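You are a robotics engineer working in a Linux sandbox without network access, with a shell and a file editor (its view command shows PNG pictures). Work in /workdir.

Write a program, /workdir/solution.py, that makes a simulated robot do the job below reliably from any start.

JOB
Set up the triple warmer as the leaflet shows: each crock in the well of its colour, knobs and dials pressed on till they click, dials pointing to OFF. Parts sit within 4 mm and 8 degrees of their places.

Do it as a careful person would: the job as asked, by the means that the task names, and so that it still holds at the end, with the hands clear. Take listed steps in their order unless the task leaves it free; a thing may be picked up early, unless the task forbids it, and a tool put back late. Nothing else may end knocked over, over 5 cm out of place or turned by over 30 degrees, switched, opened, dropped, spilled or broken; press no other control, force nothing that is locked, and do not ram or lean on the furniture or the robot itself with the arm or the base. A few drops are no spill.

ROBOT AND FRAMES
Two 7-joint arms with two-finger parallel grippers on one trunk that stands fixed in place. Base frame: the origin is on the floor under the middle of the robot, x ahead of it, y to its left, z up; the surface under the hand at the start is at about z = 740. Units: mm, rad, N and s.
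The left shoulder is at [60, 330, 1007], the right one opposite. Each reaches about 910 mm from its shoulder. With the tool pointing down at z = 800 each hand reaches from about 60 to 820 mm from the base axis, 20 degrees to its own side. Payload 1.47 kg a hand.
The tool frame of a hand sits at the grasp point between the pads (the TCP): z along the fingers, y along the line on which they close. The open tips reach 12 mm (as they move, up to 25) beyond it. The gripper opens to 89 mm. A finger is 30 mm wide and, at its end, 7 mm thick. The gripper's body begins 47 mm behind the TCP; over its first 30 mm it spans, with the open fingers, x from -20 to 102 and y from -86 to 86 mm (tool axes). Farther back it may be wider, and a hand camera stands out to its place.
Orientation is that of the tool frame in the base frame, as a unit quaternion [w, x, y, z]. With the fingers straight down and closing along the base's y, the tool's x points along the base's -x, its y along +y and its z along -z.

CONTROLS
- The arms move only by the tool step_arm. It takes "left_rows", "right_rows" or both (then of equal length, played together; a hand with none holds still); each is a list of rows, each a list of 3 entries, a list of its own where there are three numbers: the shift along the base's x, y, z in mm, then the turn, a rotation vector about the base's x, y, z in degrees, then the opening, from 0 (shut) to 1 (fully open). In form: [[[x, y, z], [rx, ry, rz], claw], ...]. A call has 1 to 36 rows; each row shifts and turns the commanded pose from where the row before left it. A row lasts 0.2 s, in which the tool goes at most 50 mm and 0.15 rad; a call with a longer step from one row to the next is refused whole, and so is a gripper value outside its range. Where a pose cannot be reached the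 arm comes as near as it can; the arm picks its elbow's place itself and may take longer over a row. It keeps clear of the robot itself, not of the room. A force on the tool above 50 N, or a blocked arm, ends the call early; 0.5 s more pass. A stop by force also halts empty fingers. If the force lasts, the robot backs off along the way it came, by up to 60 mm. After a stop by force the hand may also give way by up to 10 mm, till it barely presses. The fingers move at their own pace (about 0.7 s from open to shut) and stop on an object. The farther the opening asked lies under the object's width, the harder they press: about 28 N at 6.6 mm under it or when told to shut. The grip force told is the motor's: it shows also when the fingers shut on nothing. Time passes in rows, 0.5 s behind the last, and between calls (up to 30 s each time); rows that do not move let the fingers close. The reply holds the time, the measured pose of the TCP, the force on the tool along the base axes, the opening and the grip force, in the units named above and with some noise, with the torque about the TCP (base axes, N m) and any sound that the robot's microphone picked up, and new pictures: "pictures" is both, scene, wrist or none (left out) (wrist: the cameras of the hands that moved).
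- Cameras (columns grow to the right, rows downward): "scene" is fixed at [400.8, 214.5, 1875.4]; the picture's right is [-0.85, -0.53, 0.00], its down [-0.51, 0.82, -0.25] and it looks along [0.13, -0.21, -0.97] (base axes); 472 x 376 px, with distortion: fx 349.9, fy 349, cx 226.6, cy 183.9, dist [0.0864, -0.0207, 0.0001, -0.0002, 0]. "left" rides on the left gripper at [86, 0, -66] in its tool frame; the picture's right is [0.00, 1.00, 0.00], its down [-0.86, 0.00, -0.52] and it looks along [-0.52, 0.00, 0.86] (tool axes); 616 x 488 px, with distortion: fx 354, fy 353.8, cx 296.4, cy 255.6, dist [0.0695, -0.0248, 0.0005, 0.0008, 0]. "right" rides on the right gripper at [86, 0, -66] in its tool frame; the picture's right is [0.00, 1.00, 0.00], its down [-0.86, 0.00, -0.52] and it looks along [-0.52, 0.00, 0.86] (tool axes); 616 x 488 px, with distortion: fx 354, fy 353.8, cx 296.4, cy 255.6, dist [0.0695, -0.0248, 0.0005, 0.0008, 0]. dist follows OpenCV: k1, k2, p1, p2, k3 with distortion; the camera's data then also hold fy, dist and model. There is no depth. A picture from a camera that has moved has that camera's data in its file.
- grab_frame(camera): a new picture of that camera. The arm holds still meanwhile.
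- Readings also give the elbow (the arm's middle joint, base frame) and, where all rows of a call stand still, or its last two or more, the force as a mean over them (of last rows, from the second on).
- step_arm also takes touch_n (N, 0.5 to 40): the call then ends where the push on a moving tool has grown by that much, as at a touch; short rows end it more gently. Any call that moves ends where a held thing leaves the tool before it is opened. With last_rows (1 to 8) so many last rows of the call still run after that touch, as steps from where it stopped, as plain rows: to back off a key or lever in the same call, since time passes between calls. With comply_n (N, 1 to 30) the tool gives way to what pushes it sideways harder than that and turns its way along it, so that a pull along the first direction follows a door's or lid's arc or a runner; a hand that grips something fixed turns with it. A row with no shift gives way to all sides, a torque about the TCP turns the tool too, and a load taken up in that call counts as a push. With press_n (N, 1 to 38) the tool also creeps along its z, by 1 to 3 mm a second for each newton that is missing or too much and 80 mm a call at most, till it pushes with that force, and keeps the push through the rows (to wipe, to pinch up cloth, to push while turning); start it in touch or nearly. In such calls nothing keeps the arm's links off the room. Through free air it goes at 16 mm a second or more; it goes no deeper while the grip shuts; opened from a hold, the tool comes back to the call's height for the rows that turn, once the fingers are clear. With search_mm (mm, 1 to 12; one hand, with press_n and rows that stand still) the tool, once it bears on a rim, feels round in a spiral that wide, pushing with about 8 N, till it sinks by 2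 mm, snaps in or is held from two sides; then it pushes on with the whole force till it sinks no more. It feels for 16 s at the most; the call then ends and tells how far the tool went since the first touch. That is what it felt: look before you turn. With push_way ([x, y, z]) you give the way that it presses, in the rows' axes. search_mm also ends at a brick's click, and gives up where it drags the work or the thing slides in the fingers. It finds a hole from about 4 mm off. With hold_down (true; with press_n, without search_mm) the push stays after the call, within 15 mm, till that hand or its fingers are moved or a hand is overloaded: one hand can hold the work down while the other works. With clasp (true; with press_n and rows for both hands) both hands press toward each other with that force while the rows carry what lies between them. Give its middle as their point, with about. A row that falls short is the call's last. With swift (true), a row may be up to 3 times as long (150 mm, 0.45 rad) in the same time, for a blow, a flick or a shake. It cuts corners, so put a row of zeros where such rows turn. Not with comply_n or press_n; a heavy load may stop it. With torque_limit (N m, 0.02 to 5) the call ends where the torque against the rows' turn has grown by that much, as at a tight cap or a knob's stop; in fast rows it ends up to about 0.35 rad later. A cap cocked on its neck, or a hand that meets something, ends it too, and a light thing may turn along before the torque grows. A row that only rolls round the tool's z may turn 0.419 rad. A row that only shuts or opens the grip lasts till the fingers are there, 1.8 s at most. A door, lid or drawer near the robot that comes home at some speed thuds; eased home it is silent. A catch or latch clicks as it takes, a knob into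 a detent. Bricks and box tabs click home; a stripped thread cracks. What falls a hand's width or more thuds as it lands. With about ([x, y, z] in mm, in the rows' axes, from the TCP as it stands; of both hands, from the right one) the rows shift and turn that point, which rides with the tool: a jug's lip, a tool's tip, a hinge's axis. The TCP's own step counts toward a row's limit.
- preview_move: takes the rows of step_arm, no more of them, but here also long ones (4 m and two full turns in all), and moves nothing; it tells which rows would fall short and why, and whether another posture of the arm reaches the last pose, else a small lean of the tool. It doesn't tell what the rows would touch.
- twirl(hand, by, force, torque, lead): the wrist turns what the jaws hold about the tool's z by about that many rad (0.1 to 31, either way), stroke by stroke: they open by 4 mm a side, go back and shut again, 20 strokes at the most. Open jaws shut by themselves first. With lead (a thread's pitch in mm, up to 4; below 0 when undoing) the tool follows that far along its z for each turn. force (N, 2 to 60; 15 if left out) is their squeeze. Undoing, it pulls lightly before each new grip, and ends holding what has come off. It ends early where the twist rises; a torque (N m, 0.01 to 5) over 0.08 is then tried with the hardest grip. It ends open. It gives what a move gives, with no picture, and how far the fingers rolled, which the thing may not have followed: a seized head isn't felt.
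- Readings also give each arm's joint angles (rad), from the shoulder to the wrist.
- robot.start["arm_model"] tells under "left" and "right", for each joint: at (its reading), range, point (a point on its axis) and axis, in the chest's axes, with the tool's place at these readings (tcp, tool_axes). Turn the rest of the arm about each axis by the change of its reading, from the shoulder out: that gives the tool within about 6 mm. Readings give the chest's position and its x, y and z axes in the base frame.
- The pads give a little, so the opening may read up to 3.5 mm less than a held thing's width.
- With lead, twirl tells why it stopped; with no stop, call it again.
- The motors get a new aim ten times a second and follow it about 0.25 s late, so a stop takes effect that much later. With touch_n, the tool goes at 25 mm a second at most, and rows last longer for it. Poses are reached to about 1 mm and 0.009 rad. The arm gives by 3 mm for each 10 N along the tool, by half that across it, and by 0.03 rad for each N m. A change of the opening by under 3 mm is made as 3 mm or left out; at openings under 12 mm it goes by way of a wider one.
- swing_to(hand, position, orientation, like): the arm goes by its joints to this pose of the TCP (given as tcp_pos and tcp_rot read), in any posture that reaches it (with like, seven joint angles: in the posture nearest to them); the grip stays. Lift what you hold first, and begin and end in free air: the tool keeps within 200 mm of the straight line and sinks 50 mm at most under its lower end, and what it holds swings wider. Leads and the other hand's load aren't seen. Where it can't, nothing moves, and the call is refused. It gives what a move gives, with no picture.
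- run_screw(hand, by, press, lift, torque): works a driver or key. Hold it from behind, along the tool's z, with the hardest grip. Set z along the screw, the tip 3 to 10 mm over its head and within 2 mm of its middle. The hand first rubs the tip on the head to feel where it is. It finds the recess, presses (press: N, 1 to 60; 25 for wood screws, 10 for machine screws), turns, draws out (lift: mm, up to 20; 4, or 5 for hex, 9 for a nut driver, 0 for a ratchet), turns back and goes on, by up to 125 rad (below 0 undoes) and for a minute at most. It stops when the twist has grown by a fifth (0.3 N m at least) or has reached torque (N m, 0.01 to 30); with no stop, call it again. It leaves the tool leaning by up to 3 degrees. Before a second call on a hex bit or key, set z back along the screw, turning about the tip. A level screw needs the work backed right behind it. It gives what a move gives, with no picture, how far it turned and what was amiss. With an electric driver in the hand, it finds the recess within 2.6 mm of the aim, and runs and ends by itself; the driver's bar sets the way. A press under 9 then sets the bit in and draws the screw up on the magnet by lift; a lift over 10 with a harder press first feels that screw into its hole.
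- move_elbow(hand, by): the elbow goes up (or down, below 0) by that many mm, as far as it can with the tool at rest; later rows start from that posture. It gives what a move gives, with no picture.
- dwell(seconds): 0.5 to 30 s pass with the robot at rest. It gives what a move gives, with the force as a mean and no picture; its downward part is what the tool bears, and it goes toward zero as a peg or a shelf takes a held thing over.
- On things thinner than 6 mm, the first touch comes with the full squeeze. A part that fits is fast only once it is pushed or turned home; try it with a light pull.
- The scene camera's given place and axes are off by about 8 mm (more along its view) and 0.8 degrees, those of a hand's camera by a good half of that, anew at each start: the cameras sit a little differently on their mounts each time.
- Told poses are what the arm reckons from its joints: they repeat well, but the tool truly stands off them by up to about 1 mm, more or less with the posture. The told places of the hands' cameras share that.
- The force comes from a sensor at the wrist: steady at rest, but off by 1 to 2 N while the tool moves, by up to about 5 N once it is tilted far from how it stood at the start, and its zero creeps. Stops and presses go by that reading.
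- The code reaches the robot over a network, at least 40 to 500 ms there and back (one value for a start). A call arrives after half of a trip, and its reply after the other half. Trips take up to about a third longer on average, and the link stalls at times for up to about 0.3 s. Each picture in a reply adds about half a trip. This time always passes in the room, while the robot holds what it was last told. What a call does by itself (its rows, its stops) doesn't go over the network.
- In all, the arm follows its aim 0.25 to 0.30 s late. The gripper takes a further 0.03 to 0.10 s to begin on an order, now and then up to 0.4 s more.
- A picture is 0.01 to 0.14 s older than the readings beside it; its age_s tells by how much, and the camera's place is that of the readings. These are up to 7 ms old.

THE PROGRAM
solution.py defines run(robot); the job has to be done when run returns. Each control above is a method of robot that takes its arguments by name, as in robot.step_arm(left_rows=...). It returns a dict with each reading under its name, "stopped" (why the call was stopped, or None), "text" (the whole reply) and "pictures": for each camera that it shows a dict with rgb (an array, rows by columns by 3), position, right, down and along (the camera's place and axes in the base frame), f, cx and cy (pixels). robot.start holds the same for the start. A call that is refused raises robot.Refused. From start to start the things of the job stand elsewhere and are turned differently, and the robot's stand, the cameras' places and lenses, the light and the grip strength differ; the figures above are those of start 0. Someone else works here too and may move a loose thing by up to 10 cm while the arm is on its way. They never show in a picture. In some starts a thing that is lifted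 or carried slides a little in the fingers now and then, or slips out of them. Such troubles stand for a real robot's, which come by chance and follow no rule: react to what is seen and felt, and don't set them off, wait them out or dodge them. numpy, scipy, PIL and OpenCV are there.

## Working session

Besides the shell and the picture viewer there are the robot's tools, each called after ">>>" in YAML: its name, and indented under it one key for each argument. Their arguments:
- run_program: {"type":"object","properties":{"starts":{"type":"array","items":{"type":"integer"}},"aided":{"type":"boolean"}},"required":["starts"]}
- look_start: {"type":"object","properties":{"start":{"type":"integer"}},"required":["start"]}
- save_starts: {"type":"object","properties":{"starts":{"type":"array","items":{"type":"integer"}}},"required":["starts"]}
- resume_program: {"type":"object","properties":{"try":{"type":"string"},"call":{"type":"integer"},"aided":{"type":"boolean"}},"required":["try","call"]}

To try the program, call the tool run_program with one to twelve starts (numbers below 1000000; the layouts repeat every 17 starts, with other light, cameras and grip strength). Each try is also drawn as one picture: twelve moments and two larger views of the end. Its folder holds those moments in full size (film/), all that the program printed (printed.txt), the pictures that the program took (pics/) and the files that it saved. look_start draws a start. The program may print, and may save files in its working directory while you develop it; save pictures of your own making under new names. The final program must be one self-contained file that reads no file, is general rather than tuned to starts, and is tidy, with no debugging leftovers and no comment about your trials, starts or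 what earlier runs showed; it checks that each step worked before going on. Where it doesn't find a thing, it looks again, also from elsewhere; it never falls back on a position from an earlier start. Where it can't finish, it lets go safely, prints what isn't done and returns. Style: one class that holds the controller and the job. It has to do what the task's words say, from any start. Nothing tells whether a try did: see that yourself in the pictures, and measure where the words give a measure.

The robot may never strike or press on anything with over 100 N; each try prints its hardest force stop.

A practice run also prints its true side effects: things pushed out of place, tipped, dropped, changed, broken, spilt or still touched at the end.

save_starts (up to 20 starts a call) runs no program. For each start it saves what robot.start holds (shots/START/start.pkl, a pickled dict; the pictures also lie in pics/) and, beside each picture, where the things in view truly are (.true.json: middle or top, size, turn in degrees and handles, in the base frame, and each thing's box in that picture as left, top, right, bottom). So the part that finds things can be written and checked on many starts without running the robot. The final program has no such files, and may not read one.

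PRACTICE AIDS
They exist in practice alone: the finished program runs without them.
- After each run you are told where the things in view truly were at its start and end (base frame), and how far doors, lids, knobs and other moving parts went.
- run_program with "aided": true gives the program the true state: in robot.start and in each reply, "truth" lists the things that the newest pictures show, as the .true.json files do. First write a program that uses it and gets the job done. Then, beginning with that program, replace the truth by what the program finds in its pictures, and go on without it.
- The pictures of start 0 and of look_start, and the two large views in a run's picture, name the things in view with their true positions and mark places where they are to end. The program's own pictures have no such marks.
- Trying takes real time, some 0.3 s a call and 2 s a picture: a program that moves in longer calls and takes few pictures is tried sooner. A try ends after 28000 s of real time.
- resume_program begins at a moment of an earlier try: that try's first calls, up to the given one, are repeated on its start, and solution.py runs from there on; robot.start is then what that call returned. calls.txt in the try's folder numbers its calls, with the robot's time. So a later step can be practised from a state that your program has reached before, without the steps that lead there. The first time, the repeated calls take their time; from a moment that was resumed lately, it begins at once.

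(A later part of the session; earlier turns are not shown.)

>>> run_program:
  starts: [107,95,108,109,111,112,113,116,117,121,122,124]
  aided: true

```text
start 107: the program ran to its end; ended at 1034 s after 621 calls; force stops 0; side effects: none; picture: runs/031_start107/film.png
truly, at the start (base frame, mm): triple warmer middle [605.0, 92.0, 780.0], turned -90.0 degrees; small red crock middle [609.0, 372.0, 787.0], turned 159.0 degrees; small lid middle [425.0, -317.0, 764.0], turned 169.0 degrees; lid rest middle [420.0, 217.0, 792.0], turned -90.0 degrees; small cream crock middle [642.0, 598.0, 783.0], turned 162.0 degrees; small lid middle [588.0, -240.0, 764.0], turned 80.0 degrees; lid rest middle [420.0, 132.0, 792.0], turned -90.0 degrees; small green crock middle [455.0, 557.0, 787.0], turned 74.0 degrees; small lid middle [682.0, -366.0, 762.0], turned 89.0 degrees; lid rest middle [420.0, 47.0, 792.0], turned -90.0 degrees; spoon cup middle [386.0, -22.0, 781.0], turned -14.0 degrees; lid knob middle [596.0, -397.0, 753.0], turned -61.0 degrees; grey dial middle [401.0, 380.0, 759.0], turned 117.0 degrees; lid knob middle [450.0, -98.0, 755.0], turned -138.0 degrees; grey dial middle [718.0, 328.0, 755.0], turned 171.0 degrees; lid knob middle [682.0, -203.0, 763.0], turned -87.0 degrees
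truly, at the end (base frame, mm): triple warmer middle [605.0, 92.0, 780.0], turned -90.0 degrees; small red crock middle [618.0, 213.0, 799.0], turned 153.0 degrees; small lid middle [618.0, 91.0, 844.0], turned -65.0 degrees; lid rest middle [686.0, 212.0, 830.0], turned -90.0 degrees; small cream crock middle [619.0, 92.0, 799.0], turned 88.0 degrees; small lid middle [618.0, 212.0, 844.0], turned -177.0 degrees; lid rest middle [686.0, 91.0, 830.0], turned -90.0 degrees; small green crock middle [617.0, -29.0, 799.0], turned -112.0 degrees; small lid middle [617.0, -29.0, 844.0], turned -99.0 degrees; lid rest middle [686.0, -27.0, 830.0], turned -90.0 degrees; spoon cup middle [542.0, 32.0, 814.0], turned 122.0 degrees; lid knob middle [617.0, -29.0, 858.0], turned -12.0 degrees; grey dial middle [536.0, 92.0, 817.0], turned -89.0 degrees; lid knob middle [618.0, 212.0, 858.0], turned 21.0 degrees; grey dial middle [536.0, -28.0, 817.0], turned -89.0 degrees; lid knob middle [618.0, 91.0, 858.0], turned -130.0 degrees
Setback: the crock isn't where it was
The warmer is set up.

start 95: the program ran to its end; ended at 983 s after 557 calls; force stops 0; side effects: none; picture: runs/031_start95/film.png
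truly, at the start (base frame, mm): triple warmer middle [619.0, 46.0, 780.0], turned -88.0 degrees; small red crock middle [535.0, 319.0, 787.0], turned -89.0 degrees; small lid middle [405.0, -287.0, 764.0], turned 140.0 degrees; lid rest middle [435.0, 167.0, 792.0], turned -90.0 degrees; small cream crock middle [663.0, 503.0, 785.0], turned 32.0 degrees; small lid middle [555.0, -242.0, 764.0], turned -90.0 degrees; lid rest middle [435.0, 82.0, 792.0], turned -90.0 degrees; small green crock middle [381.0, 355.0, 787.0], turned -142.0 degrees; small lid middle [760.0, -336.0, 759.0], turned -43.0 degrees; lid rest middle [435.0, -3.0, 792.0], turned -90.0 degrees; spoon cup middle [459.0, -183.0, 767.0], turned -178.0 degrees; lid knob middle [651.0, -380.0, 763.0], turned 150.0 degrees; grey dial middle [445.0, 245.0, 756.0], turned -164.0 degrees; lid knob middle [596.0, -422.0, 753.0], turned -79.0 degrees; grey dial middle [639.0, 336.0, 759.0], turned -166.0 degrees; lid knob middle [706.0, -215.0, 763.0], turned 30.0 degrees
truly, at the end (base frame, mm): triple warmer middle [619.0, 46.0, 780.0], turned -88.0 degrees; small red crock middle [627.0, 167.0, 799.0], turned -1.0 degrees; small lid middle [631.0, 45.0, 844.0], turned -9.0 degrees; lid rest middle [697.0, 168.0, 830.0], turned -88.0 degrees; small cream crock middle [631.0, 45.0, 799.0], turned -43.0 degrees; small lid middle [626.0, 167.0, 844.0], turned -6.0 degrees; lid rest middle [700.0, 48.0, 830.0], turned -88.0 degrees; small green crock middle [635.0, -75.0, 799.0], turned 6.0 degrees; small lid middle [633.0, -76.0, 844.0], turned 27.0 degrees; lid rest middle [704.0, -72.0, 830.0], turned -88.0 degrees; spoon cup middle [558.0, -16.0, 814.0], turned 158.0 degrees; lid knob middle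 [631.0, 45.0, 858.0], turned -98.0 degrees; grey dial middle [553.0, -76.0, 817.0], turned -88.0 degrees; lid knob middle [633.0, -76.0, 858.0], turned -91.0 degrees; lid knob middle [626.0, 167.0, 858.0], turned -4.0 degrees; grey dial middle [546.0, 163.0, 817.0], turned -89.0 degrees
The warmer is set up.

start 108: the program ran to its end; ended at 979 s after 603 calls; force stops 0; side effects: none; picture: runs/031_start108/film.png
truly, at the start (base frame, mm): triple warmer middle [664.0, -4.0, 780.0], turned -94.0 degrees; small red crock middle [774.0, 309.0, 784.0], turned 100.0 degrees; small lid middle [530.0, -512.0, 754.0], turned -29.0 degrees; lid rest middle [491.0, 114.0, 792.0], turned -91.0 degrees; small cream crock middle [702.0, 507.0, 783.0], turned -23.0 degrees; small lid middle [493.0, -297.0, 764.0], turned 24.0 degrees; lid rest middle [490.0, 29.0, 792.0], turned -91.0 degrees; small green crock middle [480.0, 404.0, 787.0], turned -90.0 degrees; small lid middle [760.0, -447.0, 763.0], turned 13.0 degrees; lid rest middle [489.0, -56.0, 792.0], turned -91.0 degrees; spoon cup middle [397.0, -204.0, 756.0], turned -35.0 degrees; lid knob middle [784.0, -327.0, 753.0], turned 60.0 degrees; grey dial middle [449.0, 233.0, 757.0], turned -149.0 degrees; lid knob middle [666.0, -296.0, 763.0], turned 92.0 degrees; lid knob middle [752.0, -257.0, 763.0], turned -82.0 degrees; grey dial middle [597.0, 434.0, 759.0], turned -56.0 degrees
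truly, at the end (base frame, mm): triple warmer middle [664.0, -4.0, 780.0], turned -94.0 degrees; small red crock middle [684.0, 115.0, 799.0], turned 135.0 degrees; small lid middle [669.0, -124.0, 844.0], turned -41.0 degrees; lid rest middle [752.0, 112.0, 830.0], turned -93.0 degrees; small cream crock middle [676.0, -5.0, 799.0], turned -133.0 degrees; small lid middle [683.0, 114.0, 844.0], turned 139.0 degrees; lid rest middle [745.0, -8.0, 830.0], turned -94.0 degrees; small green crock middle [670.0, -124.0, 799.0], turned 132.0 degrees; small lid middle [675.0, -5.0, 844.0], turned 81.0 degrees; lid rest middle [737.0, -128.0, 830.0], turned -94.0 degrees; spoon cup middle [598.0, -59.0, 814.0], turned -108.0 degrees; lid knob middle [669.0, -124.0, 858.0], turned 2.0 degrees; grey dial middle [587.0, -119.0, 817.0], turned -95.0 degrees; lid knob middle [675.0, -5.0, 858.0], turned -168.0 degrees; grey dial middle [603.0, 121.0, 817.0], turned -94.0 degrees; lid knob middle [683.0, 114.0, 858.0], turned -101.0 degrees
Setback: the fingers didn't close on the knob as they should
Setback: the knob isn't where it was
The warmer is set up.

start 109: the program ran to its end; ended at 983 s after 611 calls; force stops 0; side effects: none; picture: runs/031_start109/film.png
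truly, at the start (base frame, mm): triple warmer middle [608.0, -103.0, 780.0], turned -90.0 degrees; small red crock middle [555.0, 177.0, 787.0], turned -90.0 degrees; small lid middle [432.0, -531.0, 764.0], turned -72.0 degrees; lid rest middle [435.0, 17.0, 792.0], turned -90.0 degrees; small cream crock middle [699.0, 282.0, 787.0], turned 134.0 degrees; small lid middle [503.0, -380.0, 764.0], turned -86.0 degrees; lid rest middle [435.0, -68.0, 792.0], turned -90.0 degrees; small green crock middle [447.0, 376.0, 783.0], turned 114.0 degrees; small lid middle [621.0, -382.0, 764.0], turned -99.0 degrees; lid rest middle [435.0, -153.0, 792.0], turned -90.0 degrees; spoon cup middle [538.0, -523.0, 781.0], turned -43.0 degrees; lid knob middle [574.0, -636.0, 753.0], turned 141.0 degrees; grey dial middle [557.0, 380.0, 749.0], turned -3.0 degrees; lid knob middle [366.0, -331.0, 753.0], turned 57.0 degrees; grey dial middle [566.0, 330.0, 759.0], turned -111.0 degrees; lid knob middle [642.0, -595.0, 753.0], turned -17.0 degrees
truly, at the end (base frame, mm): triple warmer middle [608.0, -103.0, 780.0], turned -90.0 degrees; small red crock middle [622.0, 17.0, 799.0], turned 42.0 degrees; small lid middle [620.0, -224.0, 844.0], turned 40.0 degrees; lid rest middle [690.0, 17.0, 830.0], turned -91.0 degrees; small cream crock middle [620.0, -103.0, 799.0], turned 104.0 degrees; small lid middle [619.0, -102.0, 844.0], turned 70.0 degrees; lid rest middle [689.0, -105.0, 830.0], turned -90.0 degrees; small green crock middle [621.0, -224.0, 799.0], turned -7.0 degrees; small lid middle [621.0, 17.0, 844.0], turned 12.0 degrees; lid rest middle [688.0, -224.0, 830.0], turned -90.0 degrees; spoon cup middle [545.0, -162.0, 814.0], turned 58.0 degrees; lid knob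 middle [620.0, -224.0, 858.0], turned 137.0 degrees; grey dial middle [540.0, 17.0, 817.0], turned -90.0 degrees; lid knob middle [621.0, 17.0, 858.0], turned -25.0 degrees; grey dial middle [539.0, -103.0, 817.0], turned -90.0 degrees; lid knob middle [619.0, -102.0, 858.0], turned 13.0 degrees
The warmer is set up.

start 111: the program ran to its end; ended at 826 s after 542 calls; force stops 0; side effects: none; picture: runs/031_start111/film.png
truly, at the start (base frame, mm): triple warmer middle [605.0, -90.0, 780.0], turned -89.0 degrees; small red crock middle [555.0, 177.0, 787.0], turned -90.0 degrees; small lid middle [416.0, -559.0, 763.0], turned -62.0 degrees; lid rest middle [435.0, 17.0, 792.0], turned -90.0 degrees; small cream crock middle [692.0, 310.0, 787.0], turned 60.0 degrees; small lid middle [578.0, -383.0, 764.0], turned -161.0 degrees; lid rest middle [435.0, -68.0, 792.0], turned -90.0 degrees; small green crock middle [407.0, 324.0, 787.0], turned 68.0 degrees; small lid middle [611.0, -612.0, 754.0], turned 116.0 degrees; lid rest middle [435.0, -153.0, 792.0], turned -90.0 degrees; spoon cup middle [398.0, -315.0, 771.0], turned 39.0 degrees; lid knob middle [408.0, -380.0, 763.0], turned 28.0 degrees; grey dial middle [374.0, 173.0, 754.0], turned 59.0 degrees; lid knob middle [488.0, -408.0, 763.0], turned -159.0 degrees; grey dial middle [568.0, 323.0, 759.0], turned -3.0 degrees; lid knob middle [741.0, -334.0, 753.0], turned 63.0 degrees
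truly, at the end (base frame, mm): triple warmer middle [605.0, -90.0, 780.0], turned -89.0 degrees; small red crock middle [614.0, 30.0, 799.0], turned 31.0 degrees; small lid middle [616.0, -91.0, 844.0], turned 49.0 degrees; lid rest middle [684.0, 31.0, 830.0], turned -89.0 degrees; small cream crock middle [618.0, -91.0, 799.0], turned 32.0 degrees; small lid middle [614.0, 29.0, 844.0], turned -40.0 degrees; lid rest middle [687.0, -89.0, 830.0], turned -89.0 degrees; small green crock middle [621.0, -210.0, 799.0], turned -69.0 degrees; small lid middle [620.0, -210.0, 844.0], turned 36.0 degrees; lid rest middle [689.0, -208.0, 830.0], turned -89.0 degrees; spoon cup middle [544.0, -151.0, 814.0], turned 107.0 degrees; lid knob middle [620.0, -210.0, 858.0], turned 132.0 degrees; grey dial middle [536.0, -92.0, 817.0], turned -88.0 degrees; lid knob middle [616.0, -91.0, 858.0], turned 129.0 degrees; grey dial middle [533.0, 28.0, 817.0], turned -88.0 degrees; lid knob middle [614.0, 29.0, 858.0], turned 99.0 degrees
The warmer is set up.

start 112: the program ran to its end; ended at 858 s after 539 calls; force stops 0; side effects: none; picture: runs/031_start112/film.png
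truly, at the start (base frame, mm): triple warmer middle [619.0, 46.0, 780.0], turned -88.0 degrees; small red crock middle [535.0, 319.0, 787.0], turned -89.0 degrees; small lid middle [405.0, -287.0, 764.0], turned 140.0 degrees; lid rest middle [435.0, 167.0, 792.0], turned -90.0 degrees; small cream crock middle [663.0, 503.0, 785.0], turned 32.0 degrees; small lid middle [555.0, -242.0, 764.0], turned -90.0 degrees; lid rest middle [435.0, 82.0, 792.0], turned -90.0 degrees; small green crock middle [381.0, 355.0, 787.0], turned -142.0 degrees; small lid middle [760.0, -336.0, 759.0], turned -43.0 degrees; lid rest middle [435.0, -3.0, 792.0], turned -90.0 degrees; spoon cup middle [459.0, -183.0, 767.0], turned -178.0 degrees; lid knob middle [651.0, -380.0, 763.0], turned 150.0 degrees; grey dial middle [445.0, 245.0, 756.0], turned -164.0 degrees; lid knob middle [596.0, -422.0, 753.0], turned -79.0 degrees; grey dial middle [639.0, 336.0, 759.0], turned -166.0 degrees; lid knob middle [706.0, -215.0, 763.0], turned 30.0 degrees
truly, at the end (base frame, mm): triple warmer middle [619.0, 46.0, 780.0], turned -88.0 degrees; small red crock middle [629.0, 167.0, 799.0], turned 3.0 degrees; small lid middle [632.0, 45.0, 844.0], turned -12.0 degrees; lid rest middle [697.0, 168.0, 830.0], turned -88.0 degrees; small cream crock middle [631.0, 45.0, 799.0], turned -44.0 degrees; small lid middle [628.0, 167.0, 844.0], turned -9.0 degrees; lid rest middle [700.0, 48.0, 830.0], turned -88.0 degrees; small green crock middle [636.0, -74.0, 799.0], turned 4.0 degrees; small lid middle [634.0, -75.0, 844.0], turned 22.0 degrees; lid rest middle [704.0, -71.0, 830.0], turned -89.0 degrees; spoon cup middle [559.0, -16.0, 814.0], turned 63.0 degrees; lid knob middle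 [632.0, 45.0, 858.0], turned -100.0 degrees; grey dial middle [553.0, -76.0, 817.0], turned -88.0 degrees; lid knob middle [634.0, -75.0, 858.0], turned 135.0 degrees; grey dial middle [550.0, 44.0, 817.0], turned -89.0 degrees; lid knob middle [628.0, 167.0, 858.0], turned -6.0 degrees
The warmer is set up.

start 113: the program ran to its end; ended at 1090 s after 576 calls; force stops 0; side effects: none; picture: runs/031_start113/film.png
truly, at the start (base frame, mm): triple warmer middle [605.0, 42.0, 780.0], turned -90.0 degrees; small red crock middle [395.0, 469.0, 787.0], turned 124.0 degrees; small lid middle [450.0, -438.0, 760.0], turned 73.0 degrees; lid rest middle [435.0, 167.0, 792.0], turned -90.0 degrees; small cream crock middle [654.0, 471.0, 787.0], turned 9.0 degrees; small lid middle [582.0, -251.0, 764.0], turned 116.0 degrees; lid rest middle [435.0, 82.0, 792.0], turned -90.0 degrees; small green crock middle [385.0, 306.0, 787.0], turned -151.0 degrees; small lid middle [655.0, -412.0, 763.0], turned 126.0 degrees; lid rest middle [435.0, -3.0, 792.0], turned -90.0 degrees; spoon cup middle [363.0, 28.0, 771.0], turned 24.0 degrees; lid knob middle [540.0, -341.0, 763.0], turned -103.0 degrees; grey dial middle [541.0, 530.0, 749.0], turned 62.0 degrees; lid knob middle [366.0, -163.0, 754.0], turned -50.0 degrees; grey dial middle [738.0, 199.0, 749.0], turned -25.0 degrees; lid knob middle [746.0, -308.0, 753.0], turned 134.0 degrees
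truly, at the end (base frame, mm): triple warmer middle [605.0, 42.0, 780.0], turned -90.0 degrees; small red crock middle [617.0, 164.0, 799.0], turned -48.0 degrees; small lid middle [617.0, -79.0, 844.0], turned -25.0 degrees; lid rest middle [684.0, 162.0, 831.0], turned -90.0 degrees; small cream crock middle [617.0, 42.0, 799.0], turned -31.0 degrees; small lid middle [615.0, 165.0, 844.0], turned 65.0 degrees; lid rest middle [684.0, 42.0, 831.0], turned -90.0 degrees; small green crock middle [618.0, -78.0, 799.0], turned 2.0 degrees; small lid middle [616.0, 41.0, 844.0], turned -113.0 degrees; lid rest middle [686.0, -78.0, 830.0], turned -90.0 degrees; spoon cup middle [543.0, -17.0, 814.0], turned 18.0 degrees; lid knob middle [617.0, -79.0, 858.0], turned -15.0 degrees; grey dial middle [536.0, 162.0, 817.0], turned -90.0 degrees; lid knob middle [615.0, 165.0, 858.0], turned 23.0 degrees; grey dial middle [536.0, -78.0, 817.0], turned -91.0 degrees; lid knob middle [616.0, 41.0, 858.0], turned -175.0 degrees
Setback: the fingers didn't close on the dial as they should
Setback: the dial isn't where it was
The warmer is set up.

start 116: the program ran to its end; ended at 929 s after 585 calls; force stops 0; side effects: none; picture: runs/031_start116/film.png
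truly, at the start (base frame, mm): triple warmer middle [655.0, 42.0, 780.0], turned -90.0 degrees; small red crock middle [583.0, 319.0, 787.0], turned -88.0 degrees; small lid middle [538.0, -455.0, 760.0], turned -177.0 degrees; lid rest middle [485.0, 167.0, 792.0], turned -90.0 degrees; small cream crock middle [789.0, 392.0, 777.0], turned -6.0 degrees; small lid middle [660.0, -290.0, 764.0], turned -14.0 degrees; lid rest middle [485.0, 82.0, 792.0], turned -90.0 degrees; small green crock middle [471.0, 415.0, 787.0], turned -88.0 degrees; small lid middle [705.0, -405.0, 763.0], turned 97.0 degrees; lid rest middle [485.0, -3.0, 792.0], turned -90.0 degrees; spoon cup middle [413.0, 11.0, 771.0], turned -70.0 degrees; lid knob middle [424.0, -197.0, 754.0], turned -147.0 degrees; grey dial middle [689.0, 508.0, 749.0], turned -158.0 degrees; lid knob middle [488.0, -186.0, 753.0], turned 51.0 degrees; grey dial middle [784.0, 197.0, 749.0], turned 148.0 degrees; lid knob middle [858.0, -238.0, 754.0], turned -169.0 degrees
truly, at the end (base frame, mm): triple warmer middle [655.0, 42.0, 780.0], turned -90.0 degrees; small red crock middle [668.0, 163.0, 799.0], turned 37.0 degrees; small lid middle [669.0, -78.0, 844.0], turned -40.0 degrees; lid rest middle [736.0, 163.0, 830.0], turned -90.0 degrees; small cream crock middle [669.0, 42.0, 799.0], turned -46.0 degrees; small lid middle [667.0, 162.0, 844.0], turned 86.0 degrees; lid rest middle [736.0, 43.0, 830.0], turned -90.0 degrees; small green crock middle [669.0, -78.0, 799.0], turned 57.0 degrees; small lid middle [669.0, 42.0, 844.0], turned 166.0 degrees; lid rest middle [737.0, -78.0, 830.0], turned -90.0 degrees; spoon cup middle [593.0, -18.0, 814.0], turned 81.0 degrees; lid knob middle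 [669.0, 42.0, 858.0], turned 85.0 degrees; grey dial middle [586.0, 162.0, 817.0], turned -93.0 degrees; lid knob middle [667.0, 162.0, 858.0], turned -175.0 degrees; grey dial middle [586.0, 42.0, 817.0], turned -89.0 degrees; lid knob middle [669.0, -78.0, 858.0], turned 154.0 degrees
The warmer is set up.

start 117: the program ran to its end; ended at 777 s after 520 calls; force stops 0; side effects: none; picture: runs/031_start117/film.png
truly, at the start (base frame, mm): triple warmer middle [570.0, -54.0, 780.0], turned -90.0 degrees; small red crock middle [501.0, 215.0, 787.0], turned 160.0 degrees; small lid middle [337.0, -460.0, 764.0], turned 19.0 degrees; lid rest middle [405.0, 63.0, 792.0], turned -96.0 degrees; small cream crock middle [665.0, 353.0, 787.0], turned -108.0 degrees; small lid middle [451.0, -320.0, 764.0], turned 89.0 degrees; lid rest middle [396.0, -21.0, 792.0], turned -96.0 degrees; small green crock middle [358.0, 352.0, 787.0], turned -170.0 degrees; small lid middle [660.0, -325.0, 761.0], turned 85.0 degrees; lid rest middle [387.0, -106.0, 792.0], turned -96.0 degrees; spoon cup middle [332.0, -262.0, 763.0], turned 169.0 degrees; lid knob middle [373.0, -365.0, 763.0], turned -100.0 degrees; grey dial middle [385.0, 232.0, 759.0], turned 36.0 degrees; lid knob middle [298.0, -289.0, 754.0], turned -120.0 degrees; grey dial middle [455.0, 408.0, 749.0], turned 55.0 degrees; lid knob middle [568.0, -546.0, 753.0], turned -69.0 degrees
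truly, at the end (base frame, mm): triple warmer middle [570.0, -54.0, 780.0], turned -90.0 degrees; small red crock middle [585.0, 66.0, 799.0], turned 28.0 degrees; small lid middle [583.0, -175.0, 844.0], turned 70.0 degrees; lid rest middle [652.0, 66.0, 830.0], turned -90.0 degrees; small cream crock middle [584.0, -54.0, 799.0], turned -123.0 degrees; small lid middle [583.0, -55.0, 844.0], turned 33.0 degrees; lid rest middle [652.0, -54.0, 830.0], turned -90.0 degrees; small green crock middle [583.0, -174.0, 799.0], turned -33.0 degrees; small lid middle [584.0, 66.0, 844.0], turned 128.0 degrees; lid rest middle [648.0, -174.0, 831.0], turned -90.0 degrees; spoon cup middle [507.0, -113.0, 814.0], turned -150.0 degrees; lid knob middle [583.0, -55.0, 858.0], turned 17.0 degrees; grey dial middle [500.0, -173.0, 817.0], turned -89.0 degrees; lid knob middle [584.0, 66.0, 858.0], turned 147.0 degrees; grey dial middle [502.0, 67.0, 817.0], turned -90.0 degrees; lid knob middle [583.0, -175.0, 858.0], turned 90.0 degrees
The warmer is set up.

start 121: the program ran to its end; ended at 948 s after 576 calls; force stops 0; side effects: none; picture: runs/031_start121/film.png
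truly, at the start (base frame, mm): triple warmer middle [605.0, -58.0, 780.0], turned -90.0 degrees; small red crock middle [405.0, 210.0, 787.0], turned -66.0 degrees; small lid middle [383.0, -455.0, 764.0], turned 147.0 degrees; lid rest middle [435.0, 67.0, 792.0], turned -90.0 degrees; small cream crock middle [747.0, 342.0, 783.0], turned 12.0 degrees; small lid middle [534.0, -316.0, 764.0], turned 84.0 degrees; lid rest middle [435.0, -18.0, 792.0], turned -90.0 degrees; small green crock middle [428.0, 431.0, 783.0], turned 10.0 degrees; small lid middle [627.0, -545.0, 760.0], turned 123.0 degrees; lid rest middle [435.0, -103.0, 792.0], turned -90.0 degrees; spoon cup middle [422.0, -283.0, 766.0], turned -180.0 degrees; lid knob middle [391.0, -301.0, 763.0], turned 91.0 degrees; grey dial middle [500.0, 341.0, 759.0], turned -104.0 degrees; lid knob middle [752.0, -436.0, 753.0], turned -101.0 degrees; grey dial middle [678.0, 433.0, 756.0], turned 51.0 degrees; lid knob middle [701.0, -353.0, 763.0], turned 176.0 degrees
truly, at the end (base frame, mm): triple warmer middle [605.0, -58.0, 780.0], turned -90.0 degrees; small red crock middle [616.0, 62.0, 799.0], turned 41.0 degrees; small lid middle [618.0, -58.0, 844.0], turned 98.0 degrees; lid rest middle [686.0, 62.0, 830.0], turned -90.0 degrees; small cream crock middle [618.0, -58.0, 799.0], turned -33.0 degrees; small lid middle [615.0, 61.0, 844.0], turned -162.0 degrees; lid rest middle [687.0, -58.0, 830.0], turned -90.0 degrees; small green crock middle [617.0, -179.0, 799.0], turned -111.0 degrees; small lid middle [616.0, -178.0, 844.0], turned 50.0 degrees; lid rest middle [686.0, -178.0, 830.0], turned -90.0 degrees; spoon cup middle [543.0, -118.0, 814.0], turned -9.0 degrees; lid knob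 middle [618.0, -58.0, 858.0], turned -145.0 degrees; grey dial middle [536.0, -58.0, 817.0], turned -90.0 degrees; lid knob middle [616.0, -178.0, 858.0], turned -141.0 degrees; grey dial middle [536.0, 62.0, 817.0], turned -90.0 degrees; lid knob middle [615.0, 61.0, 858.0], turned 139.0 degrees
The warmer is set up.

start 122: the program ran to its end; ended at 2913 s after 1393 calls; force stops 0; side effects: none; picture: runs/031_start122/film.png
truly, at the start (base frame, mm): triple warmer middle [503.0, -109.0, 780.0], turned -90.0 degrees; small red crock middle [314.0, 148.0, 787.0], turned -137.0 degrees; small lid middle [314.0, -456.0, 764.0], turned -178.0 degrees; lid rest middle [311.0, 9.0, 792.0], turned -88.0 degrees; small cream crock middle [588.0, 233.0, 787.0], turned 94.0 degrees; small lid middle [457.0, -387.0, 764.0], turned -90.0 degrees; lid rest middle [315.0, -76.0, 792.0], turned -88.0 degrees; small green crock middle [348.0, 375.0, 783.0], turned 14.0 degrees; small lid middle [650.0, -469.0, 760.0], turned 77.0 degrees; lid rest middle [319.0, -161.0, 792.0], turned -88.0 degrees; spoon cup middle [267.0, -344.0, 771.0], turned -92.0 degrees; lid knob middle [266.0, -549.0, 753.0], turned 166.0 degrees; grey dial middle [523.0, 373.0, 749.0], turned -42.0 degrees; lid knob middle [447.0, -612.0, 753.0], turned -95.0 degrees; grey dial middle [596.0, 370.0, 749.0], turned -28.0 degrees; lid knob middle [545.0, -516.0, 763.0], turned -23.0 degrees
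truly, at the end (base frame, mm): triple warmer middle [503.0, -109.0, 780.0], turned -90.0 degrees; small red crock middle [516.0, 11.0, 799.0], turned 169.0 degrees; small lid middle [314.0, -456.0, 764.0], turned -178.0 degrees; lid rest middle [584.0, 12.0, 830.0], turned -90.0 degrees; small cream crock middle [594.0, 238.0, 787.0], turned 98.0 degrees; small lid middle [515.0, 11.0, 844.0], turned -134.0 degrees; lid rest middle [584.0, -108.0, 830.0], turned -90.0 degrees; small green crock middle [517.0, -229.0, 799.0], turned -146.0 degrees; small lid middle [516.0, -229.0, 844.0], turned 163.0 degrees; lid rest middle [584.0, -228.0, 830.0], turned 90.0 degrees; spoon cup middle [441.0, -169.0, 814.0], turned -143.0 degrees; lid knob middle [266.0, -549.0, 753.0], turned 166.0 degrees; grey dial middle [434.0, -229.0, 817.0], turned -92.0 degrees; lid knob middle [516.0, -229.0, 858.0], turned 89.0 degrees; grey dial middle [434.0, -109.0, 817.0], turned -90.0 degrees; lid knob middle [515.0, 11.0, 858.0], turned 30.0 degrees
Setback: the rest slipped out of the fingers
Setback: the dial slipped out of the fingers
Setback: there is no way to take the dial
Setback: there is no way to take the dial
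Setback: there is no way to take the dial
Setback: there is no way to take the dial
Setback: there is no way to take the dial
Setback: there is no way to take the dial
Setback: there is no way to take the dial
Setback: there is no way to take the dial
Setback: there is no way to take the dial
Setback: the cream crock doesn't go in
Setback: the cream crock doesn't go in
Setback: the cream crock doesn't go in
Setback: the cream crock doesn't go in
Setback: the cream crock doesn't go in
Setback: the cream crock doesn't go in
Setback: the cream crock doesn't go in
Setback: the cream crock doesn't go in
Setback: the cream crock doesn't go in
Setback: the cream crock doesn't go in
Not done: red dial, cream crock, cream lid, cream knob

start 124: the program ran to its end; ended at 1510 s after 740 calls; force stops 0; side effects: none; picture: runs/031_start124/film.png
truly, at the start (base frame, mm): triple warmer middle [605.0, 92.0, 780.0], turned -90.0 degrees; small red crock middle [609.0, 372.0, 787.0], turned 159.0 degrees; small lid middle [425.0, -317.0, 764.0], turned 169.0 degrees; lid rest middle [420.0, 217.0, 792.0], turned -90.0 degrees; small cream crock middle [642.0, 598.0, 783.0], turned 162.0 degrees; small lid middle [588.0, -240.0, 764.0], turned 80.0 degrees; lid rest middle [420.0, 132.0, 792.0], turned -90.0 degrees; small green crock middle [455.0, 557.0, 787.0], turned 74.0 degrees; small lid middle [682.0, -366.0, 762.0], turned 89.0 degrees; lid rest middle [420.0, 47.0, 792.0], turned -90.0 degrees; spoon cup middle [386.0, -22.0, 781.0], turned -14.0 degrees; lid knob middle [596.0, -397.0, 753.0], turned -61.0 degrees; grey dial middle [401.0, 380.0, 759.0], turned 117.0 degrees; lid knob middle [450.0, -98.0, 755.0], turned -138.0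 degrees; grey dial middle [718.0, 328.0, 755.0], turned 171.0 degrees; lid knob middle [682.0, -203.0, 763.0], turned -87.0 degrees
truly, at the end (base frame, mm): triple warmer middle [605.0, 92.0, 780.0], turned -90.0 degrees; small red crock middle [617.0, 212.0, 799.0], turned 144.0 degrees; small lid middle [616.0, 92.0, 844.0], turned -70.0 degrees; lid rest middle [687.0, 212.0, 830.0], turned -90.0 degrees; small cream crock middle [617.0, 93.0, 799.0], turned 82.0 degrees; small lid middle [615.0, 213.0, 844.0], turned 54.0 degrees; lid rest middle [684.0, 93.0, 831.0], turned -90.0 degrees; small green crock middle [618.0, -27.0, 799.0], turned -105.0 degrees; small lid middle [615.0, -39.0, 849.0], turned 112.0 degrees; lid rest middle [686.0, -28.0, 830.0], turned -90.0 degrees; spoon cup middle [542.0, 32.0, 814.0], turned 114.0 degrees; lid knob middle [616.0, 92.0, 858.0], turned -105.0 degrees; grey dial middle [536.0, 92.0, 817.0], turned -89.0 degrees; lid knob middle [608.0, 177.0, 851.0], turned 170.0 degrees; grey dial middle [536.0, -28.0, 817.0], turned -89.0 degrees; lid knob middle [615.0, 213.0, 858.0], turned -118.0 degrees
Setback: the knob isn't where it was
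Setback: the knob wasn't found again
Setback: the red knob doesn't click
Setback: the fingers met something on the way to the knob
Not done: green knob
```

```bash
cd /workdir && ls && wc -l src/*.py && python dev/an.py 031 3000 | head -150
```

```text
build.sh
dev
log.txt
pics
runs
s
shots
solution.py
src
start0
v
   248 src/a_geometry.py
   228 src/b_vision.py
    73 src/c_models.py
   301 src/d_parts.py
   118 src/e_scene.py
   161 src/f_plan.py
   949 src/g_job.py
  2078 total
031_start107 #65 green-rest:2taps; #143 relay(dial t25 c2.0); #322 comb(crock); #430 relay(knob t96 c2.0); #453 relay(knob t78 c2.1); #473 red-knob:2taps; #545 green-knob:8taps; cpu87
031_start108 #134 relay(dial t38 c1.4); #220 relay(dial t0 cNone); #224 relay(crock t0 c1.4); !pick_up the fingers didn't close on the knob as they should; #510 comb(knob); #559 relay(cup t91 c5.2); REFUSED; REFUSED; cpu88
031_start109 #139 relay(dial t35 c1.5); #409 red-knob:5taps; #459 cream-knob:2taps; #501 relay(knob t175 c3.8); #522 relay(knob t78 c2.2); #543 green-knob:5taps; cpu72
031_start111 #64 green-rest:2taps; #94 cream-rest:2taps; #185 relay(dial t20 c0.8); cpu56; #515 cup:2taps
031_start112 #142 relay(dial t31 c1.3); #501 relay(cup t88 c2.4); cpu67
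031_start113 #66 relay(dial t0 c1.0); !pick_up the fingers didn't close on the dial as they should; #92 comb(dial); #107 green-rest:3taps; #432 relay(knob t76 c2.5); #452 red-knob:2taps; cpu73
031_start116 #68 relay(dial t0 c3.0); #439 relay(knob t76 c2.4); #493 relay(knob t76 c6.5); #514 relay(knob t75 c2.1); REFUSED; cpu76
031_start117 #481 relay(cup t76 c4.0); cpu69
031_start121 #147 relay(dial t35 c1.8); #241 relay(dial t31 c3.2); #537 relay(cup t90 c2.5); cpu78
031_start122 THUD#76; #86 comb(rest); #98 green-rest:cost4.8; THUD#182; #192 comb(dial); #202 relay(dial t0 cNone); #206 relay(dial t0 cNone); #210 relay(dial t0 cNone); #215 green-dial:cost6.1; REFUSED; REFUSED; #215 green-dial:2taps; #305 relay(dial t0 cNone); #309 relay(dial t0 cNone); #313 relay(dial t0 cNone); #317 relay(dial t0 cNone); #321 relay(dial t0 cNone); #325 relay(dial t0 cNone); #354 cream-crock:15taps; #437 cream-crock:15taps; #520 cream-crock:15taps; #603 cream-crock:15taps; !set_down something lies where the crock was to go; #686 cream-crock:15taps; #771 cream-crock:15taps; #854 cream-crock:15taps; #937 cream-crock:15taps; #1020 cream-crock:15taps; #1103 cream-crock:15taps; #1257 red-knob:2taps; #1299 relay(knob t176 c3.6); REFUSED; #1320 relay(knob t95 c3.3); REFUSED; cpu271
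031_start124 #73 comb(knob); #161 relay(dial t25 c1.8); #441 relay(knob t96 c1.9); STOP#457; #475 comb(knob); #487 comb(knob); #500 comb(knob); #511 comb(knob); #521 comb(knob); #531 comb(knob); #541 comb(knob); #552 comb(knob); #562 comb(knob); !find_again the knob wasn't found again; !pick_up the fingers met something on the way to the knob; cpu191
031_start95 #64 green-rest:2taps; #116 red-rest:3taps; #152 relay(dial t31 c1.3); #519 relay(cup t87 c2.3); cpu67
```

```bash
cd /workdir && sed -n 1,330p src/g_job.py
```

```text
# ---------------------------------------------------------------------------------------------
# The controller and the job
# ---------------------------------------------------------------------------------------------

MOST_TRIES = 10
LEAST_SUPPORT = 0.36
TAP_HEADINGS = (180, 120, 240, 60, 300, 0)


class Setback(Exception):
    """A step went wrong; it may work when tried again after a new look."""


class WarmerSetup:
    def __init__(self, robot):
        self.robot = robot
        self.readings = dict(robot.start)
        self.claw = dict.fromkeys(HANDS, 1.0)
        self.mount = dict.fromkeys(HANDS)
        self.lens = {}
        self.away = set(HANDS)
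        self.load = None
        self.deck, self.deck_lost = None, False
        self.deck_seen_by = {}
        self.parts, self.seats = [], list_seats()
        self.board, self.ridges, self.reserved = None, [], []
        self.snapped = False
        self.floors = [UNKNOWN_TABLE]
        self.fixtures = [(shift(y=490), WALL_SOLID)]

    # ----- The robot -------------------------------------------------------------------------

    def command(self, control, **arguments):
        reply = getattr(self.robot, control)(**arguments)
        self.readings.update(reply)
        self.snapped |= "heard: snap" in reply["text"]
        return reply

    def tool(self, hand):
        pose = shift(*self.readings[hand + "_tcp_pos"])
        pose[:3, :3] = Rotation.from_quat(np.roll(self.readings[hand + "_tcp_rot"], -1)).as_matrix()
        return pose

    def joints(self, hand):
        return np.array(self.readings[hand + "_joint angles"])

    def opening(self, hand):
        return self.readings[hand + "_opening"]

    def force(self, hand):
        return np.array(self.readings[hand + "_contact_force"])

    def step(self, hand, offset=(0, 0, 0), rotation=(0, 0, 0), rows=1, **options):
        row = [(np.array(offset) / rows).tolist(), (np.array(rotation) / rows).tolist(), self.claw[hand]]
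        reply = self.command("step_arm", **{hand + "_rows": [row] * rows}, **options)
        self.check_load(hand)
        return reply

    def glide(self, hand, goal, speed=100.0, **options):
        """Moves in a straight line; tells whether something stopped the move."""
        here = self.tool(hand)
        offset, rotation = spot(goal) - spot(here), untwist(goal @ inverse(here))[3:]
        rows = np.ceil(max(np.linalg.norm(offset) / (0.2 * speed), np.linalg.norm(rotation) / 4))
        return bool(self.step(hand, offset, rotation, int(np.clip(rows, 1, 36)), **options)["stopped"])

    def set_opening(self, hand, opening):
        claw = float(np.clip(opening / FULL_OPENING, 0, 1))
        if claw != self.claw[hand]:
            self.claw[hand] = claw
            self.step(hand)

    def check_load(self, hand):
        if self.load and (self.opening(hand) < max(self.load.width - 6, self.load.width / 2)
                          or "left the tool" in str(self.readings["stopped"])):
            part, self.load = self.load.part, None
            part.lost_at = spot(self.tool(hand))
            raise Setback(f"the {part.kind} slipped out of the fingers")

    def swing(self, hand, goal, joints, splits=3):
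        """Swings to a pose with these joint angles; a swing that is refused is made in halves."""
        try:
            reply = self.command("swing_to", hand=hand, position=spot(goal).tolist(), like=joints.tolist(),
                                 orientation=np.roll(Rotation.from_matrix(goal[:3, :3]).as_quat(), 1).tolist())
        except self.robot.Refused:
            if not splits:
                raise
            middle = (self.joints(hand) + joints) / 2
            self.swing(hand, arm_frames(hand, middle)[2], middle, splits - 1)
            self.swing(hand, goal, joints, splits - 1)
            return
        self.check_load(hand)
        if "left the tool" in str(reply["stopped"]):
            self.swing(hand, goal, joints)
        elif reply["stopped"]:
            raise Setback(f"the {hand} arm was stopped on its way: {reply['stopped']}")

    def travel(self, hand, goal):
        """Swings through free air, by way of higher poses where the direct way isn't clear."""
        for other in self.away - {hand}:
            self.park(other)
        self.away.add(hand)
        self.route(hand, goal)

    def park(self, hand):
        self.route(hand, parked(hand))
        self.away.discard(hand)

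    def route(self, hand, goal):
        """Swings to a pose; where that fails, it tries again from a little higher and by a detour."""
        middles = [[], [posture(hand, parked(hand))[0]]]
        for _ in range(6):
            way = self.best_way(hand, goal, middles)
            try:
                for stop in way:
                    for joints in swing_stops(hand, self.joints(hand), stop):
                        self.swing(hand, goal if joints is way[-1] else arm_frames(hand, joints)[2], joints)
                if way:
                    return
            except self.robot.Refused:
                if self.tool(hand)[2, 3] < 980:
                    self.glide(hand, shift(z=35) @ self.tool(hand), 25, touch_n=5)
            middles = [[joints] for joints in detours(hand, 3)]
        raise Setback(f"the {hand} arm found no way")

    def best_way(self, hand, goal, middles):
        """The joint angles at the stops of a clear way to a pose through one of these middles, if there is one."""
        ends = start, end = np.array([self.joints(hand), posture(hand, goal)[0]])
        if not middles[0] and self.room(hand, np.linspace(start, end, 30)).min() > 25:
            return [end]
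        end_places, end_gaps = spot(arm_frames(hand, ends)[2]), self.room(hand, ends)
        firsts, lasts = ([[]] + [[stop] for stop in raised(hand, joints)] for joints in ends)
        best, least_cost = [], np.inf
        for first, middle, last in itertools.product(firsts, middles, lasts):
            way = first + middle + last + [end]
            path = np.vstack([np.linspace(a, b, 25) for a, b in zip([start] + way, way)])
            places, gaps = spot(arm_frames(hand, path)[2]), self.room(hand, path)
            wanted = (end_gaps + 0.2 * np.linalg.norm(places[:, None] - end_places, axis=2)).min(1, initial=5) - 1
            shortfall = np.max(wanted - gaps, initial=0)
            cost = len(way) - min(gaps.min(), 25) / 3 - gaps.mean() / 5 + bool(self.load) * places[:, 2].max() / 50
            if shortfall < 6 and cost + 10 * shortfall < least_cost:
                best, least_cost = way, cost + 10 * shortfall
        return best

    def room(self, hand, joints):
        """How far the arm, its gripper and its load stay from everything, at each set of joint angles."""
        balls = padded_gripper(self.opening(hand))
        if self.load:
            hull = carry(self.load.pose, SHAPES[self.load.part.kind].hull)
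            balls = np.vstack([balls, np.c_[hull, np.zeros(len(hull))]])
        solids = self.floors + self.obstacles(hand, self.load and self.load.part)
        return np.minimum(clearance(carry(arm_frames(hand, joints)[2], balls[:, :3]), balls[:, 3], solids, 40.0),
                          clearance(*arm_balls(hand, joints), solids, 40.0))

    def look(self, hand):
        picture = self.command("grab_frame", camera=hand)["pictures"][hand]
        self.lens[hand] = make_view(picture, hand, self.tool(hand), self.opening(hand), self.mount[hand])
        return self.lens[hand]

    # ----- What is where ---------------------------------------------------------------------

    def known_parts(self, without=None):
        return [part for part in self.parts if part is not without and part.lost_at is None]

    def screens(self, without=None):
        """The warmer and the parts as obstacles, each where it was last seen."""
        things = [(part.pose, SHAPES[part.kind].solid) for part in self.known_parts(without)]
        return things + self.ridges + ([] if self.deck is None else [(self.deck, warmer_solid)])

    def obstacles(self, hand, without=None):
        other = -SIDE[hand]
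        idle_arm = (shift(y=330 * other), box((0, 440), (-70, 70), (1055, 1500)))
        pedestals = [(shift(*SHOULDER[side]), PEDESTAL_SOLID) for side in HANDS]
        return self.screens(without) + self.fixtures + self.reserved + pedestals + [idle_arm]

    def floor_levels(self, place, radius):
        """Heights of the surfaces that lie within a radius of a place."""
        points = np.vstack([circle(radius)[0], circle(radius / 2)[0], [0, 0, 0]]) + [place[0], place[1], TABLE_Z + 5]
        heights = np.full(len(points), TABLE_Z)
        for pose, solid in self.floors[1:] + [(self.deck, WARMER_BLOCK)]:
            heights[solid(carry(inverse(pose), points)) < 0] = pose[2, 3]
        return np.unique(heights)

    def on_warmer(self, part):
        place = middle_of(part.kind, part.pose)
        return place[2] > TABLE_Z + 20 and WARMER_BLOCK(spot(inverse(self.deck), *place) * [1, 1, 0]) < 8

    def open_views(self, hand, tools):
        """Those tool poses that the arm can take with room to spare, and the strain of each."""
        joints, strain = posture(hand, tools)
        good = np.isfinite(strain) & (joints[:, 5] > 0)
        good[good] = self.room(hand, joints[good]) > 12
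        return tools[good], strain[good] + 0.15 * np.abs(joints[good, 6])

    def eyes_at(self, hand, tools):
        return tools @ inverse(self.lens[hand].tool) @ self.lens[hand].eye

    def coverage(self, hand, eyes, points):
        """How well a camera at each of these poses would show each point, from 0 to 1."""
        view = Record(**{**vars(self.lens[hand]), "eye": np.eye(4)})
        free = cv2.erode(view.free, np.ones((21, 21), np.uint8))
        return sample(free, project(view, carry(inverse(eyes), points)))

    def tour(self, hand, tools):
        """Takes a picture from each of these poses, always going on to the nearest."""
        tools, views = list(tools), []
        self.set_opening(hand, 0)
        while tools:
            distances = np.abs(posture(hand, np.array(tools))[0] - self.joints(hand)).max(1)
            self.travel(hand, tools.pop(distances.argmin()))
            views.append(self.look(hand))
        return views

    def find_warmer(self):
        for x, y in ((520, 120), (520, -120), (430, 0), (600, 0), (520, 280), (520, -280)):
            hand = "left" if y > 0 else "right"
            deck = locate_deck(*self.tour(hand, [shift(x, y, 1090) @ turn("y", -38) @ POINT_DOWN]))
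            if deck is not None:
                return deck
        raise Setback("the warmer wasn't found")

    def move_deck(self, deck):
        for seat in self.seats:
            if seat.part:
                seat.part.pose = deck @ inverse(self.deck) @ seat.part.pose
        self.deck = deck

    def calibrate_camera(self, hand):
        """Finds the camera's error on its mount from views of the deck that differ as much as they can."""
        target = spot(self.deck, y=60 * SIDE[hand])
        tools = viewpoints(target, 240, range(-165, 166, 15), range(-15, 61, 15), (31, 16))
        tools, costs = self.open_views(hand, tools)
        costs = 0.4 * costs + np.maximum(angle_between(spot(tools, *CAMERA_AT) - target, UP) - 40, 0) / 20
        chosen = [costs.argmin()]
        while len(chosen) < 6:
            novelty = np.linalg.norm(tools[:, None, :3, :3] - tools[chosen, :3, :3], axis=(2, 3)).min(1)
            chosen.append(np.argmax(novelty - costs))
        views = self.tour(hand, tools[chosen])
        best = max((calibrate(self.deck @ shift(x, y), views) for x in (0, -9, 9) for y in (0, -9, 9)),
                   key=lambda result: result.support)
        if best.support < 0.6:
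            raise Setback(f"the {hand} camera's pictures don't match the warmer")
        self.deck = self.deck_seen_by[hand] = best.deck
        self.mount[hand] = best.mount

    def scan(self, hand, middle, half, most):
        """Takes pictures from above until they cover a part of the table."""
        points = plan_grid((middle[0], middle[1], TABLE_Z + 35), half, 25).reshape(-1, 3)
        targets = plan_grid((middle[0], middle[1], TABLE_Z + 15), half, 70) + np.random.uniform(0, 50, 3) * [1, 1, 0]
        tools, costs = self.open_views(hand, viewpoints(targets, 380, range(-90, 91, 30), (20, 35, 50), (31,)))
        if not len(tools):
            return []
        self.set_opening(hand, 0)
        eyes = self.eyes_at(hand, tools)
        steepness = np.clip((48 - angle_between(spot(eyes)[:, None] - points, UP)) / 20, 0, 1)
        quality, seen, chosen = self.coverage(hand, eyes, points) * steepness, np.zeros(len(points)), []
        while len(chosen) < most and (len(chosen) < 2 or np.mean(0.2 ** seen) > 0.05):
            chosen.append(np.argmax(quality @ 0.2 ** seen / (1 + 0.3 * costs)))
            seen += quality[chosen[-1]]
            costs[np.linalg.norm(spot(eyes) - spot(eyes[chosen[-1]]), axis=1) < 100] += 5
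        return self.tour(hand, tools[chosen])

    def side_of_table(self, hand):
        return spot(self.deck) + [-45, 285 * SIDE[hand], 0], (265, 290)

    def scan_side(self, hand):
        return self.scan(hand, *self.side_of_table(hand), 7)

    def survey(self):
        """Finds the warmer, its surroundings and all the parts."""
        self.parts, self.ridges, self.floors = [], [], [UNKNOWN_TABLE]
        self.deck = self.find_warmer()
        self.fixtures = [(shift(y=self.deck[1, 3] + 595), WALL_SOLID),
                         (self.deck @ shift(160, 0, -DECK_HEIGHT), box((0, 300), (-300, 300), (0, 300)))]
        views = []
        for hand in sorted(HANDS, key=lambda hand: hand not in self.away):
            self.calibrate_camera(hand)
            views += self.scan_side(hand)
        self.map_table(views)
        self.find_parts(views)
        for hand in 2 * sorted(HANDS, key=lambda hand: hand not in self.away):
            if self.missing():
                self.find_leaning_parts(hand)
        if self.missing():
            raise Setback("not found: " + ", ".join(self.missing()))
        self.name_crocks()
        return True

    def map_table(self, views):
        """Places the mats, the slotted board, the leaflet and the wall."""
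        top, low = (plan_of(views, self.deck, TABLE_Z + height) for height in (BOARD_HEIGHT, 0))
        x, y, _ = np.moveaxis(carry(inverse(self.deck), top.grid), -1, 0)
        mats = [locate_flat(top, views, MAT, (side * y > 280) & (np.abs(x) < 200)) for side in (1, -1)]
        self.board = locate_flat(top, views, BOARD, (x < -130) & (x > -280) & (np.abs(y) < 150))
        flats = [(pose, MAT_SOLID) for pose in mats] + [(self.board, BOARD_SOLID)]
        self.floors = [TABLE] + [flat for flat in flats if flat[0] is not None]
        if self.board is not None:
            self.ridges = [(self.board @ shift(x, y), RIDGE_SOLID) for x in (-6.5, 6.5) for y in HOLDERS]
        leaflet = locate_leaflet(low, (x > 130) & (np.abs(y) < 150))
        leaflet = self.fixtures[-1] if leaflet is None else (leaflet @ turn("y", LEAFLET_LEAN), LEAFLET_SOLID)
        wall = shift(y=locate_side(low, self.deck, 1))
        self.fixtures = [(wall, WALL_SOLID), (wall, SILL_SOLID), leaflet]

    def missing(self):
        found = [part.kind for part in self.known_parts()]
        return [kind for kind in SEATING if found.count(kind) < sum(seat.kind == kind for seat in self.seats)]

    def sightings(self, views):
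        """Matches in these pictures for the parts that are missing, the large ones first."""
        for cue, kinds in (("crock", ["crock"]), ("lid", ["lid"]), ("holder", ["rest"]),
                           ("small", ["dial", "knob", "cup", "rest"])):
            if not set(kinds) & set(self.missing()):
                continue
            if cue == "holder":
                places = [] if self.board is None else [spot(self.board, y=offset) for offset in HOLDERS]
            else:
                places = likely_places(cue, views, self.deck)
            for place in itertools.islice(filter(self.is_open, places), 30):
                matches = [self.match(kind, views, place) for kind in kinds if kind in self.missing()]
                yield from sorted(filter(None, matches), key=lambda match: -match.support)[:1]

    def find_parts(self, views):
        for part in map(new_part, self.sightings(views)):
            if not self.on_warmer(part):
                self.parts.append(part)

    def find_leaning_parts(self, hand):
        """Looks over one side of the table again, now also for parts that don't rest on a level surface."""
        views = self.scan_side(hand)
        self.find_parts(views)
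        for kind in self.missing():
```

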